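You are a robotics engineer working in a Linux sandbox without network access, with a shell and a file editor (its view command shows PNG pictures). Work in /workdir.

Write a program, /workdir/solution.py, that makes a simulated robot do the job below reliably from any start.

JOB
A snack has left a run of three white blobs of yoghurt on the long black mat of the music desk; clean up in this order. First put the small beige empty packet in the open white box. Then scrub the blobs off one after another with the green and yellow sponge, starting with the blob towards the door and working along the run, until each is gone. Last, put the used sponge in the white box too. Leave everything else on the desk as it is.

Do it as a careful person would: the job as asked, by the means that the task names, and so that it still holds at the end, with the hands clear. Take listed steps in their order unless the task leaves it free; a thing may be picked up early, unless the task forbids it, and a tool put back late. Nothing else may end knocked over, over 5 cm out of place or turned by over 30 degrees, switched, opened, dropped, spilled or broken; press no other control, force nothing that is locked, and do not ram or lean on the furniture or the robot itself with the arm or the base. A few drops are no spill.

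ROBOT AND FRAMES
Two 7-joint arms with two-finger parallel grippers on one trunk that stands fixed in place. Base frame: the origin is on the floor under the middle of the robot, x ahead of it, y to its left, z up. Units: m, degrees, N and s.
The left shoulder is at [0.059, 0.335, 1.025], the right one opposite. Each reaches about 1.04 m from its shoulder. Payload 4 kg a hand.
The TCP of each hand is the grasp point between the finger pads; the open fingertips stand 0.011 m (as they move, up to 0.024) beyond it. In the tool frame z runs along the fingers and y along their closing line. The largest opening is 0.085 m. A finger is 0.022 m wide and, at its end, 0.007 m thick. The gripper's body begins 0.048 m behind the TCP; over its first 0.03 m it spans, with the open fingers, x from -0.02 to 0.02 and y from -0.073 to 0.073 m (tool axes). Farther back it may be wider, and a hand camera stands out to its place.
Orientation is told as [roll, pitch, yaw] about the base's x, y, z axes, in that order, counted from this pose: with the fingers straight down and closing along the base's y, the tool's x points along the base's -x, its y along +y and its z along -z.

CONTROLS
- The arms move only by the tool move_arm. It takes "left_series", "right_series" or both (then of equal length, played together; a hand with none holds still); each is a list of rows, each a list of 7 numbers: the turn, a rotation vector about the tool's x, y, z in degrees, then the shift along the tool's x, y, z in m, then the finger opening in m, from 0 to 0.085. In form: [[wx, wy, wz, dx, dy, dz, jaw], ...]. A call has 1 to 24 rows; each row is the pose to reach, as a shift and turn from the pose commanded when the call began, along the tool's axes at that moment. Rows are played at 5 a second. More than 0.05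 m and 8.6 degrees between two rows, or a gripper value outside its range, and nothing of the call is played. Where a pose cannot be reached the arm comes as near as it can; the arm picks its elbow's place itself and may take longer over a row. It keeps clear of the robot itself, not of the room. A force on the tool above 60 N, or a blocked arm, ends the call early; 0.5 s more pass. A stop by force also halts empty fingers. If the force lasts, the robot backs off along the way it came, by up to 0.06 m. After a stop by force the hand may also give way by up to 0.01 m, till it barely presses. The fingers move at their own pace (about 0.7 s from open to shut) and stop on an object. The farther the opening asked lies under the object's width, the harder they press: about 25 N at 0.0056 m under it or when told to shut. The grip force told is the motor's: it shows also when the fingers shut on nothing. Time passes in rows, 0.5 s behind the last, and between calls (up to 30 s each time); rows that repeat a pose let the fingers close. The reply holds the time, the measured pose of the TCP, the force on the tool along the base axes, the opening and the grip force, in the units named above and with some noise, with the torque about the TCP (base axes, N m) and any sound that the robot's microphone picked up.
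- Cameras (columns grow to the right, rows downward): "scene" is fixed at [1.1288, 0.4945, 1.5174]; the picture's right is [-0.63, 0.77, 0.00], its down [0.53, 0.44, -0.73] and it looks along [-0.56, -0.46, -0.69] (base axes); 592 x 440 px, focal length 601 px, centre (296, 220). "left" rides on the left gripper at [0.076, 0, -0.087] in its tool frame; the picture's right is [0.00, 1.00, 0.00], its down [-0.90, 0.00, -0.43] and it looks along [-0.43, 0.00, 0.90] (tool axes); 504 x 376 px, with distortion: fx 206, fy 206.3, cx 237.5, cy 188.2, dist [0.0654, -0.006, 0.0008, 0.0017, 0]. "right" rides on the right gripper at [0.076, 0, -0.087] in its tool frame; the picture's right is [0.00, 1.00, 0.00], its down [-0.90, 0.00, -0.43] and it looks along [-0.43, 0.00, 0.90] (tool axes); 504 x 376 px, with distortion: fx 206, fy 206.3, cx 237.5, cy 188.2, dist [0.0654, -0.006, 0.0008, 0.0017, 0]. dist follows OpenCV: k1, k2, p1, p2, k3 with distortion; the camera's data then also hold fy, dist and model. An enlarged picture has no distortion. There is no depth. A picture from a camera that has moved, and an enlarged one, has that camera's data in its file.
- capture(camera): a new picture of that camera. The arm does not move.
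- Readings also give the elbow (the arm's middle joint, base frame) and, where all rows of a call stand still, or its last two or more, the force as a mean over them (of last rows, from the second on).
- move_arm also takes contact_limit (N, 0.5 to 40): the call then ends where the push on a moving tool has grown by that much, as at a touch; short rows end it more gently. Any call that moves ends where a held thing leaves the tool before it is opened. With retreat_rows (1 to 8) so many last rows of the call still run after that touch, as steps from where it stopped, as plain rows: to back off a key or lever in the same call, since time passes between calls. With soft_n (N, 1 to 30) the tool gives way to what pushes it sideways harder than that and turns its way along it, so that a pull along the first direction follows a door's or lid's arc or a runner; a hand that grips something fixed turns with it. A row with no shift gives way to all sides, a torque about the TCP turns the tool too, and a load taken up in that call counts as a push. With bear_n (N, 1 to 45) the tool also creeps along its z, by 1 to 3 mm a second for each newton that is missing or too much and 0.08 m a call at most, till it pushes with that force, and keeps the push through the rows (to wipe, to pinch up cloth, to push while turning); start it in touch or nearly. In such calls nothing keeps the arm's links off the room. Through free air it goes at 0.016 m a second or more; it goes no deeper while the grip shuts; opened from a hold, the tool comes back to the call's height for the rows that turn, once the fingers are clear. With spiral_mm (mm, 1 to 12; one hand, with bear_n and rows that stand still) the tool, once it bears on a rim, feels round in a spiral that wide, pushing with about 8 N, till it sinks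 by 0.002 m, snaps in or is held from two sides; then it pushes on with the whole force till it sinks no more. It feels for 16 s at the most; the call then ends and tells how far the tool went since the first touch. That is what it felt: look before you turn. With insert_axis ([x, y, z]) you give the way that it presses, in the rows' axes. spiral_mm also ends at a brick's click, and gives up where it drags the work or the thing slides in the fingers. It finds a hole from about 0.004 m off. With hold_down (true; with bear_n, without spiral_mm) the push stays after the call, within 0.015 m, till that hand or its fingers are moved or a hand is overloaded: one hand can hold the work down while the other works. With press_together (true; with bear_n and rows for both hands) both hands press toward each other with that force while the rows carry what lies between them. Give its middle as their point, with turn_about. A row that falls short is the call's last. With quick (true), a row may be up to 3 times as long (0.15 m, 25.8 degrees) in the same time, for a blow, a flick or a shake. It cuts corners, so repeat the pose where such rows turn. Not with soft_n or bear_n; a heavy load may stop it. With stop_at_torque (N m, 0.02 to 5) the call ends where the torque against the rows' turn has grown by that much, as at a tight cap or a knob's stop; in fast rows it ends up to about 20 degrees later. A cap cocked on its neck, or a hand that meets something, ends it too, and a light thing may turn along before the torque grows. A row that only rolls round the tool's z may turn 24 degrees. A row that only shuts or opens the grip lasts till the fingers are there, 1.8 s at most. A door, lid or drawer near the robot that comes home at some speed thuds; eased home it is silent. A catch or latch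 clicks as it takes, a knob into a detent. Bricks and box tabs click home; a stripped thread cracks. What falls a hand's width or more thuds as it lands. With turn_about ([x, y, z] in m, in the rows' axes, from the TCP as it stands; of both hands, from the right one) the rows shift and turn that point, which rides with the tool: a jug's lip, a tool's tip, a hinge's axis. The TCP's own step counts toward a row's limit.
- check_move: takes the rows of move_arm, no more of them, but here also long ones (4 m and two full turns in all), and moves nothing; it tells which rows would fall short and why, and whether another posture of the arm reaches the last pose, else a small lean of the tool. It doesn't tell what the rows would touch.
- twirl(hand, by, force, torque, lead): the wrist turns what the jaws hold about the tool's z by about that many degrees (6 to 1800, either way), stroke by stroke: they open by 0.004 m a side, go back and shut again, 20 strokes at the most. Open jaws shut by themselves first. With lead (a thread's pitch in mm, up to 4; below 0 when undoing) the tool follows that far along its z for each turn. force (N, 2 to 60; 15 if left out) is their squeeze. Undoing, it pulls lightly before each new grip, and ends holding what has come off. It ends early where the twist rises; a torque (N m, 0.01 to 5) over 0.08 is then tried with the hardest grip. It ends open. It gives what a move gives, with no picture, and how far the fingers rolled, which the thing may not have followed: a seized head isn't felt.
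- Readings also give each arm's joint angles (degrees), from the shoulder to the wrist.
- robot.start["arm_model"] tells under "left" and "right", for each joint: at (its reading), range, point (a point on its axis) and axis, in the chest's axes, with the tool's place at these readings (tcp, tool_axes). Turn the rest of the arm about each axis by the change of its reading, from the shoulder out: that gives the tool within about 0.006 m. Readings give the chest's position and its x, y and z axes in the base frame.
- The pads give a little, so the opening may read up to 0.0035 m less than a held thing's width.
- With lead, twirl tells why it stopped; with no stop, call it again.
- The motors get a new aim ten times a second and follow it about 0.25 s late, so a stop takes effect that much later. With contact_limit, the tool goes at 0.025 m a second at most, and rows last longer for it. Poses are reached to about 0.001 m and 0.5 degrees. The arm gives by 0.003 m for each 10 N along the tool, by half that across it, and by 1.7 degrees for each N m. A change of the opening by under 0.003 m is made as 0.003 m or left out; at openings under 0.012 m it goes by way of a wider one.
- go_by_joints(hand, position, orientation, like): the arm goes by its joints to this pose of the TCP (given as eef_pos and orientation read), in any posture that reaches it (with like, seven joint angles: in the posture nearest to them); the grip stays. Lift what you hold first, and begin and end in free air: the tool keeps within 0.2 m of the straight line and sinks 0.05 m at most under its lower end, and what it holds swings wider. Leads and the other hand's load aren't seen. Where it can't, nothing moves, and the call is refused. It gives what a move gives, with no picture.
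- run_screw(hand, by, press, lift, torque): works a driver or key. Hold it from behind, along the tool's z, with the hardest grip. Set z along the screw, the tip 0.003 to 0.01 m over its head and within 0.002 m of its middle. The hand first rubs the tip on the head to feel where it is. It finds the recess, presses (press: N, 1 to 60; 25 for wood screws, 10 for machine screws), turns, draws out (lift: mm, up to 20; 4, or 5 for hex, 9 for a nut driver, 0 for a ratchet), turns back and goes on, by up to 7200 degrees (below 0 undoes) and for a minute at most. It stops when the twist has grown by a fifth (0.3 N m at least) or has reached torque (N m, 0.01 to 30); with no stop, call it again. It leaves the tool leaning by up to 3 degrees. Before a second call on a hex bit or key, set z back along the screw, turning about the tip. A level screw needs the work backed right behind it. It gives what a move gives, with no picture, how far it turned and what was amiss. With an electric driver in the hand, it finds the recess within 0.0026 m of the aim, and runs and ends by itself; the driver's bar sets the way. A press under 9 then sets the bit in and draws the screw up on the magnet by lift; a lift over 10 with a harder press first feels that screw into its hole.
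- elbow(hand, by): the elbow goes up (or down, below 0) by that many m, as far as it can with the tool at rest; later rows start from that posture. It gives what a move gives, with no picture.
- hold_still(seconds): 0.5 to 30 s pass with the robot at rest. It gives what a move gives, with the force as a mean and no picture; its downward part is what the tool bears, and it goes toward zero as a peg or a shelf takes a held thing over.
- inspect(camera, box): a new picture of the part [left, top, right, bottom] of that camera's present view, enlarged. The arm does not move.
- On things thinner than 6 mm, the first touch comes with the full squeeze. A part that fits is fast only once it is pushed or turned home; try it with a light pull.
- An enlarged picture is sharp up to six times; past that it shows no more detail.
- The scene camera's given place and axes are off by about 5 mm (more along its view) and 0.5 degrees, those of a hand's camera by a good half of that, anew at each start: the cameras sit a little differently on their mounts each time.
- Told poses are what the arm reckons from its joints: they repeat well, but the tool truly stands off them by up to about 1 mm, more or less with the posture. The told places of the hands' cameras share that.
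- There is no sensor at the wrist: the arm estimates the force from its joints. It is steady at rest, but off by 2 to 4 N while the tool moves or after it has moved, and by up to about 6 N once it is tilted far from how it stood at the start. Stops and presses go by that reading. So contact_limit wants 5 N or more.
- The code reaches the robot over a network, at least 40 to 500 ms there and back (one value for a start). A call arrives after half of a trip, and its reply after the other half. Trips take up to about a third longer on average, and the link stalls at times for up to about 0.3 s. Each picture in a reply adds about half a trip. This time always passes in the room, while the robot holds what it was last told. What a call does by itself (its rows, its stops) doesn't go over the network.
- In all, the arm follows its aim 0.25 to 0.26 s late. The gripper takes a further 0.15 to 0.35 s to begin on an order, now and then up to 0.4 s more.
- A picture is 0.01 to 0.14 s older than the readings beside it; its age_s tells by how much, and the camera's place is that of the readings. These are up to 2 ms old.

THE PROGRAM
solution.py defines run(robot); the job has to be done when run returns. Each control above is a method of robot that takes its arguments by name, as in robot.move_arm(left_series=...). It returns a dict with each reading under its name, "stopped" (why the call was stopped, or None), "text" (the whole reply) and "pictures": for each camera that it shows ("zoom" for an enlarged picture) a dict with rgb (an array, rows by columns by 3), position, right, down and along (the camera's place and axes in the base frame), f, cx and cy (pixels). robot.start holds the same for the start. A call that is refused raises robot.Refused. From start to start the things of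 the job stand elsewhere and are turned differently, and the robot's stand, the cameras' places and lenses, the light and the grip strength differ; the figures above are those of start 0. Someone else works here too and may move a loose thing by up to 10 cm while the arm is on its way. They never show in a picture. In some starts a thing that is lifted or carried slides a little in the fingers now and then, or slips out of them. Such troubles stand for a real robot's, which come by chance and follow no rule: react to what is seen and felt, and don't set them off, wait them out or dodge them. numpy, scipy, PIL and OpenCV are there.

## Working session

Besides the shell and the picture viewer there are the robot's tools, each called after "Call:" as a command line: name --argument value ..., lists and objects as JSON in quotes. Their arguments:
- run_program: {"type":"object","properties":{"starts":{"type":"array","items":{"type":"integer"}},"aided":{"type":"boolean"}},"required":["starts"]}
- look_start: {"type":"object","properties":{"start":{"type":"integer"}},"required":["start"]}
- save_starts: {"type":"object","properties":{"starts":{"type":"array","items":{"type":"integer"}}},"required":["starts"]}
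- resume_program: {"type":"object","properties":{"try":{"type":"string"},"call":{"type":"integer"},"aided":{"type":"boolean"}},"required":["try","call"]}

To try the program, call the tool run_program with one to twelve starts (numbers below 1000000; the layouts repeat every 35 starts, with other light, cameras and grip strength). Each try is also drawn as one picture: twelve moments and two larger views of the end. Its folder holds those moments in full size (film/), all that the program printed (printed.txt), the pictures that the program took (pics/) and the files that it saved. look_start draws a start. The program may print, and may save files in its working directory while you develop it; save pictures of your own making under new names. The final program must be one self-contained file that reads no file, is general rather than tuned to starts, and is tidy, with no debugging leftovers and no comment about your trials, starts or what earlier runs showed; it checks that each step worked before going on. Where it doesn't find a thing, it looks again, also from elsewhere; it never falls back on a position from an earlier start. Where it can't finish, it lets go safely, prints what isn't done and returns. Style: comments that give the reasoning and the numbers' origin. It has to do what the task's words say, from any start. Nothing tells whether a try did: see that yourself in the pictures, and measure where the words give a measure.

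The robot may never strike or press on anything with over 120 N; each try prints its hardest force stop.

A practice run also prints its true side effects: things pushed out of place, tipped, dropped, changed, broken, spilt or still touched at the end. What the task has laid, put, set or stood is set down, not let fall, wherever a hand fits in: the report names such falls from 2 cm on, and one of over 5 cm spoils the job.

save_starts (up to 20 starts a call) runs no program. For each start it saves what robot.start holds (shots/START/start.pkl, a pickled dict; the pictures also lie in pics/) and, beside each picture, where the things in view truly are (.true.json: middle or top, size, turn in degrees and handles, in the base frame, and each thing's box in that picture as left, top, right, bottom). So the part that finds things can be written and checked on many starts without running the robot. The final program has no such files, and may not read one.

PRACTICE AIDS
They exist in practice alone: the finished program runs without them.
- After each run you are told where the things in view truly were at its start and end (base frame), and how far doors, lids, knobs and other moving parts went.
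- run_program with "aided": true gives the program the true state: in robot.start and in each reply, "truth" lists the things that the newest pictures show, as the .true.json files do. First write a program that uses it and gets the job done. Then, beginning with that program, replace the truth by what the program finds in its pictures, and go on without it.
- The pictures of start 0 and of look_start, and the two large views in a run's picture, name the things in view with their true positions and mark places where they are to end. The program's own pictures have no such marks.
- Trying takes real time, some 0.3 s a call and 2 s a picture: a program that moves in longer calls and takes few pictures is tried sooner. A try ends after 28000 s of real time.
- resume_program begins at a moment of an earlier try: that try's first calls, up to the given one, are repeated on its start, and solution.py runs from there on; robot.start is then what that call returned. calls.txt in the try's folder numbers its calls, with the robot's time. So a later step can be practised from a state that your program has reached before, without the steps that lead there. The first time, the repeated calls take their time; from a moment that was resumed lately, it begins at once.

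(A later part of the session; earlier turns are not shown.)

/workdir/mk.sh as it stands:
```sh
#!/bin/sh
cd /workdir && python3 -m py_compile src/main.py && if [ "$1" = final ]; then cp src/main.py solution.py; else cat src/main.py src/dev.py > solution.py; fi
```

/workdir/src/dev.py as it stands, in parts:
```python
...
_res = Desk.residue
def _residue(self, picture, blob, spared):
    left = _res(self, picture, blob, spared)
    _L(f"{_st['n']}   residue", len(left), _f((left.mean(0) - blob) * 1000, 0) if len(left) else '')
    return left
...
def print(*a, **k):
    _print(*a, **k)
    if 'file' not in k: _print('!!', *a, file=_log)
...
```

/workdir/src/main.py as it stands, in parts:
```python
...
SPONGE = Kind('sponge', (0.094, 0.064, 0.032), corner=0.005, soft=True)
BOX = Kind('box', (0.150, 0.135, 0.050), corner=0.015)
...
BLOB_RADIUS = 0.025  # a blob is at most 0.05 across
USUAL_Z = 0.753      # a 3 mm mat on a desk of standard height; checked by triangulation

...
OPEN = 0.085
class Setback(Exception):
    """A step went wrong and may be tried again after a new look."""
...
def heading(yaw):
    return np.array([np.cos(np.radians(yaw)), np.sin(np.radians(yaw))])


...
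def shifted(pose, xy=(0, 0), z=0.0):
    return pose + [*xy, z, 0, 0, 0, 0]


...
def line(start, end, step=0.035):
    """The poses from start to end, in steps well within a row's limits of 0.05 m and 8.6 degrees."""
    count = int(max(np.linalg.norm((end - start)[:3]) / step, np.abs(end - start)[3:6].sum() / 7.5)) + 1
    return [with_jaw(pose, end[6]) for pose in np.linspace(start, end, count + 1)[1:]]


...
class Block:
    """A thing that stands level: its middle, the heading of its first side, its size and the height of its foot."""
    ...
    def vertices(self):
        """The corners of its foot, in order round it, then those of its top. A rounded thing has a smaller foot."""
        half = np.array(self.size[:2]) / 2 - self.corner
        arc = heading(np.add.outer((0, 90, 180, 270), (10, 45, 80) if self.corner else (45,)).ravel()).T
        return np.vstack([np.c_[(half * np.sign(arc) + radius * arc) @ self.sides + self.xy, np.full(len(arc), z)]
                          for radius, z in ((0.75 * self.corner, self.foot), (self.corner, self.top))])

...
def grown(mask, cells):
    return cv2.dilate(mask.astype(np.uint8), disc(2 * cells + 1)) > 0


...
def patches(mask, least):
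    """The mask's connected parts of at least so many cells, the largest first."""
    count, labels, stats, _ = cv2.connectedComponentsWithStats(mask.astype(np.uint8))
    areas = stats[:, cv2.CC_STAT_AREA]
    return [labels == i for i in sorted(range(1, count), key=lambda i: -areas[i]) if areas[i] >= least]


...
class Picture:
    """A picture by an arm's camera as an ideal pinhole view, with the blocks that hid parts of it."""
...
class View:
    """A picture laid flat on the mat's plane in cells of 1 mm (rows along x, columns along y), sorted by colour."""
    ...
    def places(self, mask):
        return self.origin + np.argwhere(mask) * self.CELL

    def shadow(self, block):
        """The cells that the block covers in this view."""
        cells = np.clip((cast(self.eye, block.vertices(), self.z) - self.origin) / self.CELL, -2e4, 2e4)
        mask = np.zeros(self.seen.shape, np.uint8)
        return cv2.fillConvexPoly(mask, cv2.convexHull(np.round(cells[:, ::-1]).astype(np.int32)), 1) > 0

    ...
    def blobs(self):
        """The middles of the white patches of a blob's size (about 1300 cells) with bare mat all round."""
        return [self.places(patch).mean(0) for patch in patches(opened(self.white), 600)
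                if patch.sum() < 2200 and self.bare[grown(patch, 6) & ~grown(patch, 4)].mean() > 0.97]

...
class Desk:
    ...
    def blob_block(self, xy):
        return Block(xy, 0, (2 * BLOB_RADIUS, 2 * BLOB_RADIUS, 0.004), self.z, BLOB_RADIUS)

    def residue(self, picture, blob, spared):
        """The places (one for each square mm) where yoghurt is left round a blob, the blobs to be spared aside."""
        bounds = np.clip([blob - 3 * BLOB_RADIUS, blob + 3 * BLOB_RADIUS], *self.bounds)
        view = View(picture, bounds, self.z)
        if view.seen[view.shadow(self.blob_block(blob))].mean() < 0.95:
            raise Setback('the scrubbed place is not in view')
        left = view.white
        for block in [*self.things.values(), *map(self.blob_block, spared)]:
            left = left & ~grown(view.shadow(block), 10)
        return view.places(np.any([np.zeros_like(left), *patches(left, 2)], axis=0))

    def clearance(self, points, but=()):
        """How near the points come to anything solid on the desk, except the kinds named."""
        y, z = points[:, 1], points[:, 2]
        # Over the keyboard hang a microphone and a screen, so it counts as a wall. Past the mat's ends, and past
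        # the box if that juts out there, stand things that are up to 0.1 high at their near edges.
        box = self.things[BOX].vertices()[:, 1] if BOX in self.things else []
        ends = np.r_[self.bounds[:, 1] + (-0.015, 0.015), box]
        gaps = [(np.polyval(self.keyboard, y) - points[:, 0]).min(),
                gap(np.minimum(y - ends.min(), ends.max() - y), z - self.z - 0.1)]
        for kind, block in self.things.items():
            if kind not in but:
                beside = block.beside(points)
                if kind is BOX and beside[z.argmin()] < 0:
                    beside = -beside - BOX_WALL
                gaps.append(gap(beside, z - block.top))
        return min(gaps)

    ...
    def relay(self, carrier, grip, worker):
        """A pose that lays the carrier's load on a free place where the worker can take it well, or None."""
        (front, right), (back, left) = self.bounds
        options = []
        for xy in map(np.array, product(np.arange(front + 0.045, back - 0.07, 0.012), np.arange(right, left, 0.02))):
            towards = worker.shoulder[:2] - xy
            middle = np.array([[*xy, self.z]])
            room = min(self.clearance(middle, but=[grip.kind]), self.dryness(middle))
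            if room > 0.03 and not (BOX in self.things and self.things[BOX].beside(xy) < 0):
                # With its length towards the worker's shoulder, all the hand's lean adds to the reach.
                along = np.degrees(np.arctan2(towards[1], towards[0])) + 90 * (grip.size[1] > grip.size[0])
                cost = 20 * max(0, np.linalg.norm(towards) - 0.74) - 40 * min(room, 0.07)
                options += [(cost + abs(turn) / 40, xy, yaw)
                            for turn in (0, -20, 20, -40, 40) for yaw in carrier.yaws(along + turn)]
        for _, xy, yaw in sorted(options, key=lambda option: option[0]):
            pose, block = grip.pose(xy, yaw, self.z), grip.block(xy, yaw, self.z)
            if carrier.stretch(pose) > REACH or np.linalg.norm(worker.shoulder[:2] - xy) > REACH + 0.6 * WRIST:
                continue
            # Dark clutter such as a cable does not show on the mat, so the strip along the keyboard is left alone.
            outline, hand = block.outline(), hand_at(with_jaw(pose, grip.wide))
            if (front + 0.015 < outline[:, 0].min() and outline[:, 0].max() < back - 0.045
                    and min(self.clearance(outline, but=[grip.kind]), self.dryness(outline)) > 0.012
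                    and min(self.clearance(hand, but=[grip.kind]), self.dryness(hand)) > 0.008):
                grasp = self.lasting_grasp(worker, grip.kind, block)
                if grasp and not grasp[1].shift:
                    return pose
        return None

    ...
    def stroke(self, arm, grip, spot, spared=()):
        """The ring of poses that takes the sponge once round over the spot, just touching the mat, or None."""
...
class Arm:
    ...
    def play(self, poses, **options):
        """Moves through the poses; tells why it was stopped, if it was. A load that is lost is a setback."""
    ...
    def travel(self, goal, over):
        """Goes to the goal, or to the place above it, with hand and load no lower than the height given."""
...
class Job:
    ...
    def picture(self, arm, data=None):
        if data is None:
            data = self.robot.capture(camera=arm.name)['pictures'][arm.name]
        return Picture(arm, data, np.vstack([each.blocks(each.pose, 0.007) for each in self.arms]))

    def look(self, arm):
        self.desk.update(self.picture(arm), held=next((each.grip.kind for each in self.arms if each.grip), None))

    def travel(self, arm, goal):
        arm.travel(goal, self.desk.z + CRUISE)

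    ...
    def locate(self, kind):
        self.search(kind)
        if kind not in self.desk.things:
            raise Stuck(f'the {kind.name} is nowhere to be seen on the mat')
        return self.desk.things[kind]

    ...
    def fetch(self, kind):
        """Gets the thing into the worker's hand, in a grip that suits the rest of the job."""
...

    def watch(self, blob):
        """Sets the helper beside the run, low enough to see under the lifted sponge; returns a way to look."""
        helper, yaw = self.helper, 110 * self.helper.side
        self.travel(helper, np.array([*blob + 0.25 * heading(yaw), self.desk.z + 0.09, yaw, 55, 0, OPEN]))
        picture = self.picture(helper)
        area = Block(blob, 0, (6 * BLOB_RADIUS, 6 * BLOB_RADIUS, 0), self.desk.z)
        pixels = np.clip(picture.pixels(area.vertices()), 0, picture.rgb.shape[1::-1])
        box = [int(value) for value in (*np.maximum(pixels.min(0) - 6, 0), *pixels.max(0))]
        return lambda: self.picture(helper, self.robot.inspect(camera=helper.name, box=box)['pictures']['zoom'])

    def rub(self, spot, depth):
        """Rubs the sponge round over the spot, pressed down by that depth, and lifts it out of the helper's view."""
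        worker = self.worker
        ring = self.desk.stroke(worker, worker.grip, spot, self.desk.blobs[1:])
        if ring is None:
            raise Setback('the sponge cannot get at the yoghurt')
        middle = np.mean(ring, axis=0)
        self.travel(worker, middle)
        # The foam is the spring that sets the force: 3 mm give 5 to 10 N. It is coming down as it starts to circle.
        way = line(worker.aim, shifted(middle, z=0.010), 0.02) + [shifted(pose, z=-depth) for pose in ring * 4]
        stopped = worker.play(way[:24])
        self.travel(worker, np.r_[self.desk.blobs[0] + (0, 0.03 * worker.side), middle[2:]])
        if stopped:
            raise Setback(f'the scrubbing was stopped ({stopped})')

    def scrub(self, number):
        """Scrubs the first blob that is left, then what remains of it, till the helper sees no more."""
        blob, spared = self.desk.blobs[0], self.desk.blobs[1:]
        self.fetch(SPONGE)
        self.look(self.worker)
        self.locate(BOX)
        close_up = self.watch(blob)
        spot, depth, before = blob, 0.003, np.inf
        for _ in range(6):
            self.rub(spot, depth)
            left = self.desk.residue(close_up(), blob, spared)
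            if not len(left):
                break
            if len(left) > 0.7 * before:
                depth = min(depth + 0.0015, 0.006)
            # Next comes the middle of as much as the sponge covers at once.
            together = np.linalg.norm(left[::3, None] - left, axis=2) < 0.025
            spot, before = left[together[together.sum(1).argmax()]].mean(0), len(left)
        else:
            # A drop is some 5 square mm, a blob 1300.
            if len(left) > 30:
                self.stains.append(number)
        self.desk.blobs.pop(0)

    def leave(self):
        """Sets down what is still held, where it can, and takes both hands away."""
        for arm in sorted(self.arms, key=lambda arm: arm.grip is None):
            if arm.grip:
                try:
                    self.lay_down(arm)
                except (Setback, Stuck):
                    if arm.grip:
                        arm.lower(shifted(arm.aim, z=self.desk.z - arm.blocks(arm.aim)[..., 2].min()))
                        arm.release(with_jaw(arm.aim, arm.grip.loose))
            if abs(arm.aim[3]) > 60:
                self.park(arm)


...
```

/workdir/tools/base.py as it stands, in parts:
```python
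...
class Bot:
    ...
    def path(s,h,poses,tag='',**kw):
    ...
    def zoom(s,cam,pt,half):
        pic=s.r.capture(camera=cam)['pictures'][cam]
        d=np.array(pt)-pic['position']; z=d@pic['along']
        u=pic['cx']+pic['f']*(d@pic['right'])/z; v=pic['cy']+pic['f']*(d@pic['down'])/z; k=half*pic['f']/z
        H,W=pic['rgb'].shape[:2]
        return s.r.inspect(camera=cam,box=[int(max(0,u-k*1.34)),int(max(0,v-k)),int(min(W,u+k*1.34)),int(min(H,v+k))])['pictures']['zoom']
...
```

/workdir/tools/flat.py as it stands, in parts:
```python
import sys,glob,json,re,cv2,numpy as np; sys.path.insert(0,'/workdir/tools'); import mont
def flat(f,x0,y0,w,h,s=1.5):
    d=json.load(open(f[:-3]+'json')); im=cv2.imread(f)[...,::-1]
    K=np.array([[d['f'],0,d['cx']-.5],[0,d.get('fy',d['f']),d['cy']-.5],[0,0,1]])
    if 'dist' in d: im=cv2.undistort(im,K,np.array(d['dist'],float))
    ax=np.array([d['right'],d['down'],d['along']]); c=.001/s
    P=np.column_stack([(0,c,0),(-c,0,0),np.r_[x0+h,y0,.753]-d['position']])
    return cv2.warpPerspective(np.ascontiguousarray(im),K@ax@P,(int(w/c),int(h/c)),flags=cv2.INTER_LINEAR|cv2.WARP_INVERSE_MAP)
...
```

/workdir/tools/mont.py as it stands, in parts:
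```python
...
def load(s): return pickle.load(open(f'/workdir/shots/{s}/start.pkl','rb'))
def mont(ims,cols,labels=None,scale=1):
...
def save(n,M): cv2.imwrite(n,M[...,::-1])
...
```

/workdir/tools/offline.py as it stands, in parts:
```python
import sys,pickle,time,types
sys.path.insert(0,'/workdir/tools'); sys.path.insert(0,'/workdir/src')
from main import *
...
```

```bash
cd /workdir && cp src/main.py src/main_v15.py && python3 - <<'E'
s=open('src/main.py').read()
def rep(a,b):
    global s
    assert s.count(a)==1,(s.count(a),a)
    s=s.replace(a,b)
rep('''USUAL_Z = 0.753 ''','''SWEEP = 0.090        # how far from the place rubbed a drop can end up: the sponge's half diagonal, its ring and more
USUAL_Z = 0.753 ''')
a=s.index("    def residue(self, picture, blob, spared):"); b=s.index("    def clearance(self, points, but=()):")
s=s[:a]+'''    def residue(self, picture, spot):
        """The places round the spot (one for each square mm) where yoghurt is left of the first blob."""
        blob, *spared = self.blobs
        view = View(picture, np.clip([spot - SWEEP, spot + SWEEP], *self.bounds), self.z)
        if view.seen[view.shadow(self.blob_block(spot))].mean() < 0.9:
            raise Setback('the scrubbed place is not in view')
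        white = view.white
        for block in [*self.things.values(), *map(self.blob_block, spared)]:
            white = white & ~grown(view.shadow(block), 10)
        left = view.places(np.any([np.zeros_like(white), *patches(white, 2)], axis=0))
        # Drops that lie clearly nearer to another blob wait for its turn, so that it is not scrubbed too early.
        for other in spared:
            left = left[np.linalg.norm(left - blob, axis=1) < np.linalg.norm(left - other, axis=1) + 0.02]
        return left

'''+s[b:]
a=s.index("    def watch(self, blob):"); b=s.index("    def rub(self, spot, depth):")
s=s[:a]+'''    def watch(self, blob):
        """Sets the helper beside the run, low enough to see under the lifted sponge; returns its picture."""
        helper, yaw = self.helper, 110 * self.helper.side
        self.travel(helper, np.array([*blob + 0.25 * heading(yaw), self.desk.z + 0.09, yaw, 55, 0, OPEN]))
        return self.picture(helper)

    def close_up(self, picture, spot):
        """A new picture from the same place, enlarged round the spot."""
        area = Block(spot, 0, (2 * SWEEP, 2 * SWEEP, 0), self.desk.z)
        pixels = np.clip(picture.pixels(area.vertices()), 0, picture.rgb.shape[1::-1])
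        box = [int(value) for value in (*pixels.min(0), *pixels.max(0))]
        return self.picture(picture.arm, self.robot.inspect(camera=picture.arm.name, box=box)['pictures']['zoom'])

'''+s[b:]
a=s.index("    def scrub(self, number):"); b=s.index("    def leave(self):")
s=s[:a]+'''    def scrub(self, number):
        """Scrubs the first blob that is left, then what remains of it, till the helper sees no more."""
        self.fetch(SPONGE)
        self.look(self.worker)
        self.locate(BOX)
        spot, depth, left = self.desk.blobs[0], 0.003, np.empty((0, 2))
        overview = self.watch(spot)
        for _ in range(8):
            self.rub(spot, depth)
            before, unchanged = len(left), left[np.abs(left - spot).max(1) > SWEEP]
            left = np.vstack([unchanged, self.desk.residue(self.close_up(overview, spot), spot)])
            if not len(left):
                break
            if before and len(left) > 0.7 * before:
                depth = min(depth + 0.0015, 0.006)
            # Next comes the middle of as much as the sponge covers at once.
            together = np.linalg.norm(left[::3, None] - left, axis=2) < BLOB_RADIUS
            spot = left[together[together.sum(1).argmax()]].mean(0)
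        # A drop is some 5 square mm, a blob 1300.
        if len(left) > 30:
            self.stains.append(number)
        self.desk.blobs.pop(0)

'''+s[b:]
open('src/main.py','w').write(s)
d=open('src/dev.py').read()
d=d.replace('''def _residue(self, picture, blob, spared):
    left = _res(self, picture, blob, spared)''','''def _residue(self, picture, spot):
    left = _res(self, picture, spot); blob = self.blobs[0]''')
open('src/dev.py','w').write(d)
E
grep -n "def rub" -A16 src/main.py; awk 'length>120 {print FILENAME":"FNR": "length": "$0}' src/main.py; python3 -c "
import cv2,glob; print({cv2.imread(f).shape for f in glob.glob('/workdir/runs/027_start4*/pics/*zoom.png')})"
```

```text
1113:    def rub(self, spot, depth):
1114-        """Rubs the sponge round over the spot, pressed down by that depth, and lifts it out of the helper's view."""
1115-        worker = self.worker
1116-        ring = self.desk.stroke(worker, worker.grip, spot, self.desk.blobs[1:])
1117-        if ring is None:
1118-            raise Setback('the sponge cannot get at the yoghurt')
1119-        middle = np.mean(ring, axis=0)
1120-        self.travel(worker, middle)
1121-        # The foam is the spring that sets the force: 3 mm give 5 to 10 N. It is coming down as it starts to circle.
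1122-        way = line(worker.aim, shifted(middle, z=0.010), 0.02) + [shifted(pose, z=-depth) for pose in ring * 4]
1123-        stopped = worker.play(way[:24])
1124-        self.travel(worker, np.r_[self.desk.blobs[0] + (0, 0.03 * worker.side), middle[2:]])
1125-        if stopped:
1126-            raise Setback(f'the scrubbing was stopped ({stopped})')
1127-
1128-    def scrub(self, number):
1129-        """Scrubs the first blob that is left, then what remains of it, till the helper sees no more."""
{(376, 504, 3)}
```

```bash
cd /workdir && cat > tools/fp.py <<'E'
import sys; sys.path.insert(0,'/workdir/tools'); sys.path.insert(0,'/workdir/src')
from flat import *
import main as M, types
ims=[];lab=[]
for r in sorted(sum((glob.glob(f'/workdir/runs/{p}_*') for p in sys.argv[1:]),[])):
    try: b=blobs(r)
    except Exception: continue
    f=sorted(glob.glob(r+'/pics/*zoom.png'))[-1]; d=json.load(open(f[:-3]+'json')); d['rgb']=cv2.imread(f)[...,::-1]
    p=M.Picture(types.SimpleNamespace(mount=np.zeros(6)),d,[])
    v=M.View(p,np.array([b[2]+(-.04,-.12),b[2]+(.17,.10)]),.753)
    ps=[(v.places(q).mean(0)-b[2],q.sum()) for q in M.patches(v.white,2)]
    print(r[-11:],' '.join(f'({a[0]*1000:.0f},{a[1]*1000:.0f}):{n}' for a,n in ps[:8]))
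E
python3 tools/fp.py 019 027; python3 - <<'E'
import sys; sys.path.insert(0,'/workdir/tools')
from flat import *
ims=[]
for s in (55,50,64):
    r=f'/workdir/runs/027_start{s}'; b=blobs(r); f=sorted(glob.glob(r+'/pics/*_right.png'))[-1]
    im=flat(f,b[0,0]-.05,b[0,1]-.05,.36,.24,1.4).copy()
    for x in (.09,.141): cv2.line(im,(0,int((.19-x)*1400)),(600,int((.19-x)*1400)),(255,0,255),1)
    ims.append(im)
mont.save('/workdir/view/a.png',mont.mont(ims,3,['55','50','64']))
E
```

```text
019_start17 
019_start19 
019_start21 
019_start22 
019_start24 
019_start25 
019_start26 
019_start27 
019_start28 
019_start34 
/019_start6 
/019_start9 
027_start35 
027_start37 (8,90):667
027_start38 
027_start40 
027_start42 
027_start45 
027_start50 
027_start55 
027_start64 
027_start66 
027_start67 
027_start68 
```

View /workdir/view/a.png

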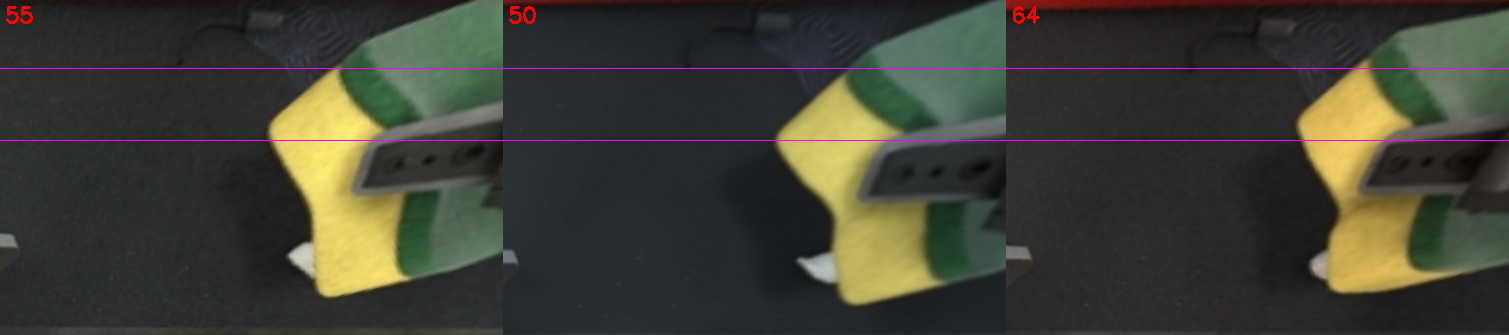

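```bash
cd /workdir && python3 - <<'E'
s=open('src/main.py').read()
def rep(a,b):
    global s
    assert s.count(a)==1,(s.count(a),a)
    s=s.replace(a,b)
rep('''USUAL_Z = 0.753 ''','''CLUTTER = 0.045      # the strip along the keyboard where a cable lies; it hardly shows on the mat, so it is left alone
USUAL_Z = 0.753 ''')
rep('''            # Dark clutter such as a cable does not show on the mat, so the strip along the keyboard is left alone.
''','')
rep("outline[:, 0].max() < back - 0.045","outline[:, 0].max() < back - CLUTTER")
rep('''        view = View(picture, np.clip([spot - SWEEP, spot + SWEEP], *self.bounds), self.z)
        if view.seen[view.shadow(self.blob_block(spot))].mean() < 0.9:
''','''        bounds = np.clip([spot - SWEEP, spot + SWEEP], self.bounds[0], self.bounds[1] - (CLUTTER, 0))
        view = View(picture, bounds, self.z)
        if view.seen[view.shadow(self.blob_block(blob))].mean() < 0.9 if spot is blob else False:
''')
open('src/main.py','w').write(s)
E
grep -n "def residue" -A20 src/main.py
```

```text
546:    def residue(self, picture, spot):
547-        """The places round the spot (one for each square mm) where yoghurt is left of the first blob."""
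548-        blob, *spared = self.blobs
549-        bounds = np.clip([spot - SWEEP, spot + SWEEP], self.bounds[0], self.bounds[1] - (CLUTTER, 0))
550-        view = View(picture, bounds, self.z)
551-        if view.seen[view.shadow(self.blob_block(blob))].mean() < 0.9 if spot is blob else False:
552-            raise Setback('the scrubbed place is not in view')
553-        white = view.white
554-        for block in [*self.things.values(), *map(self.blob_block, spared)]:
555-            white = white & ~grown(view.shadow(block), 10)
556-        left = view.places(np.any([np.zeros_like(white), *patches(white, 2)], axis=0))
557-        # Drops that lie clearly nearer to another blob wait for its turn, so that it is not scrubbed too early.
558-        for other in spared:
559-            left = left[np.linalg.norm(left - blob, axis=1) < np.linalg.norm(left - other, axis=1) + 0.02]
560-        return left
561-
562-    def clearance(self, points, but=()):
563-        """How near the points come to anything solid on the desk, except the kinds named."""
564-        y, z = points[:, 1], points[:, 2]
565-        # Over the keyboard hang a microphone and a screen, so it counts as a wall. Past the mat's ends, and past
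566-        # the box if that juts out there, stand things that are up to 0.1 high at their near edges.
```

```bash
cd /workdir && cp src/main_v15.py src/main.py && python3 - <<'E'
s=open('src/main.py').read()
a=s.index("    def rub(self, spot, depth):"); b=s.index("    def leave(self):")
s=s[:a]+'''    def rub(self, ring, depth):
        """Rubs the sponge round the ring, pressed down by that depth, and lifts it out of the helper's view."""
        worker, middle = self.worker, np.mean(ring, axis=0)
        self.travel(worker, middle)
        # The foam is the spring that sets the force: 3 mm give 5 to 10 N. It is coming down as it starts to circle.
        way = line(worker.aim, shifted(middle, z=0.010), 0.02) + [shifted(pose, z=-depth) for pose in ring * 4]
        stopped = worker.play(way[:24])
        self.travel(worker, np.r_[self.desk.blobs[0] + (0, 0.03 * worker.side), middle[2:]])
        if stopped:
            raise Setback(f'the scrubbing was stopped ({stopped})')

    def scrub(self, number):
        """Scrubs the first blob that is left, then what remains of it, till the helper sees no more."""
        blob, *spared = self.desk.blobs
        self.fetch(SPONGE)
        self.look(self.worker)
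        self.locate(BOX)
        close_up = self.watch(blob)
        spot, depth, area = blob, 0.003, np.inf
        for _ in range(6):
            ring = self.desk.stroke(self.worker, self.worker.grip, spot, spared)
            if ring is None:
                break
            self.rub(ring, depth)
            left = self.desk.residue(close_up(), blob, spared)
            before, area = area, len(left)
            if not area:
                break
            if area > 0.7 * before:
                depth = min(depth + 0.0015, 0.006)
            # Next comes the middle of as much as the sponge covers at once.
            together = np.linalg.norm(left[::3, None] - left, axis=2) < BLOB_RADIUS
            spot = left[together[together.sum(1).argmax()]].mean(0)
        if area == np.inf:
            raise Setback(f'the sponge cannot get at blob {number}')
        # In square mm, a drop is some 5 and a blob 1300.
        if area > 30:
            self.stains.append(number)
        self.desk.blobs.pop(0)

'''+s[b:]
open('src/main.py','w').write(s)
d=open('src/dev.py').read()
d=d.replace('''def _residue(self, picture, spot):
    left = _res(self, picture, spot); blob = self.blobs[0]''','''def _residue(self, picture, blob, spared):
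    left = _res(self, picture, blob, spared)''')
open('src/dev.py','w').write(d)
E
diff src/main_v15.py src/main.py | grep -c '^[<>]'; awk 'length>120' src/main.py; ./mk.sh final && cmp solution.py src/main.py && grep -n -E 'open\(|truth|pickle|import' solution.py
```

```text
37
9:from dataclasses import dataclass, replace
10:from functools import cached_property, lru_cache
11:from itertools import combinations, product
13:import cv2
14:import numpy as np
15:from scipy.optimize import least_squares
16:from scipy.spatial.transform import Rotation
```

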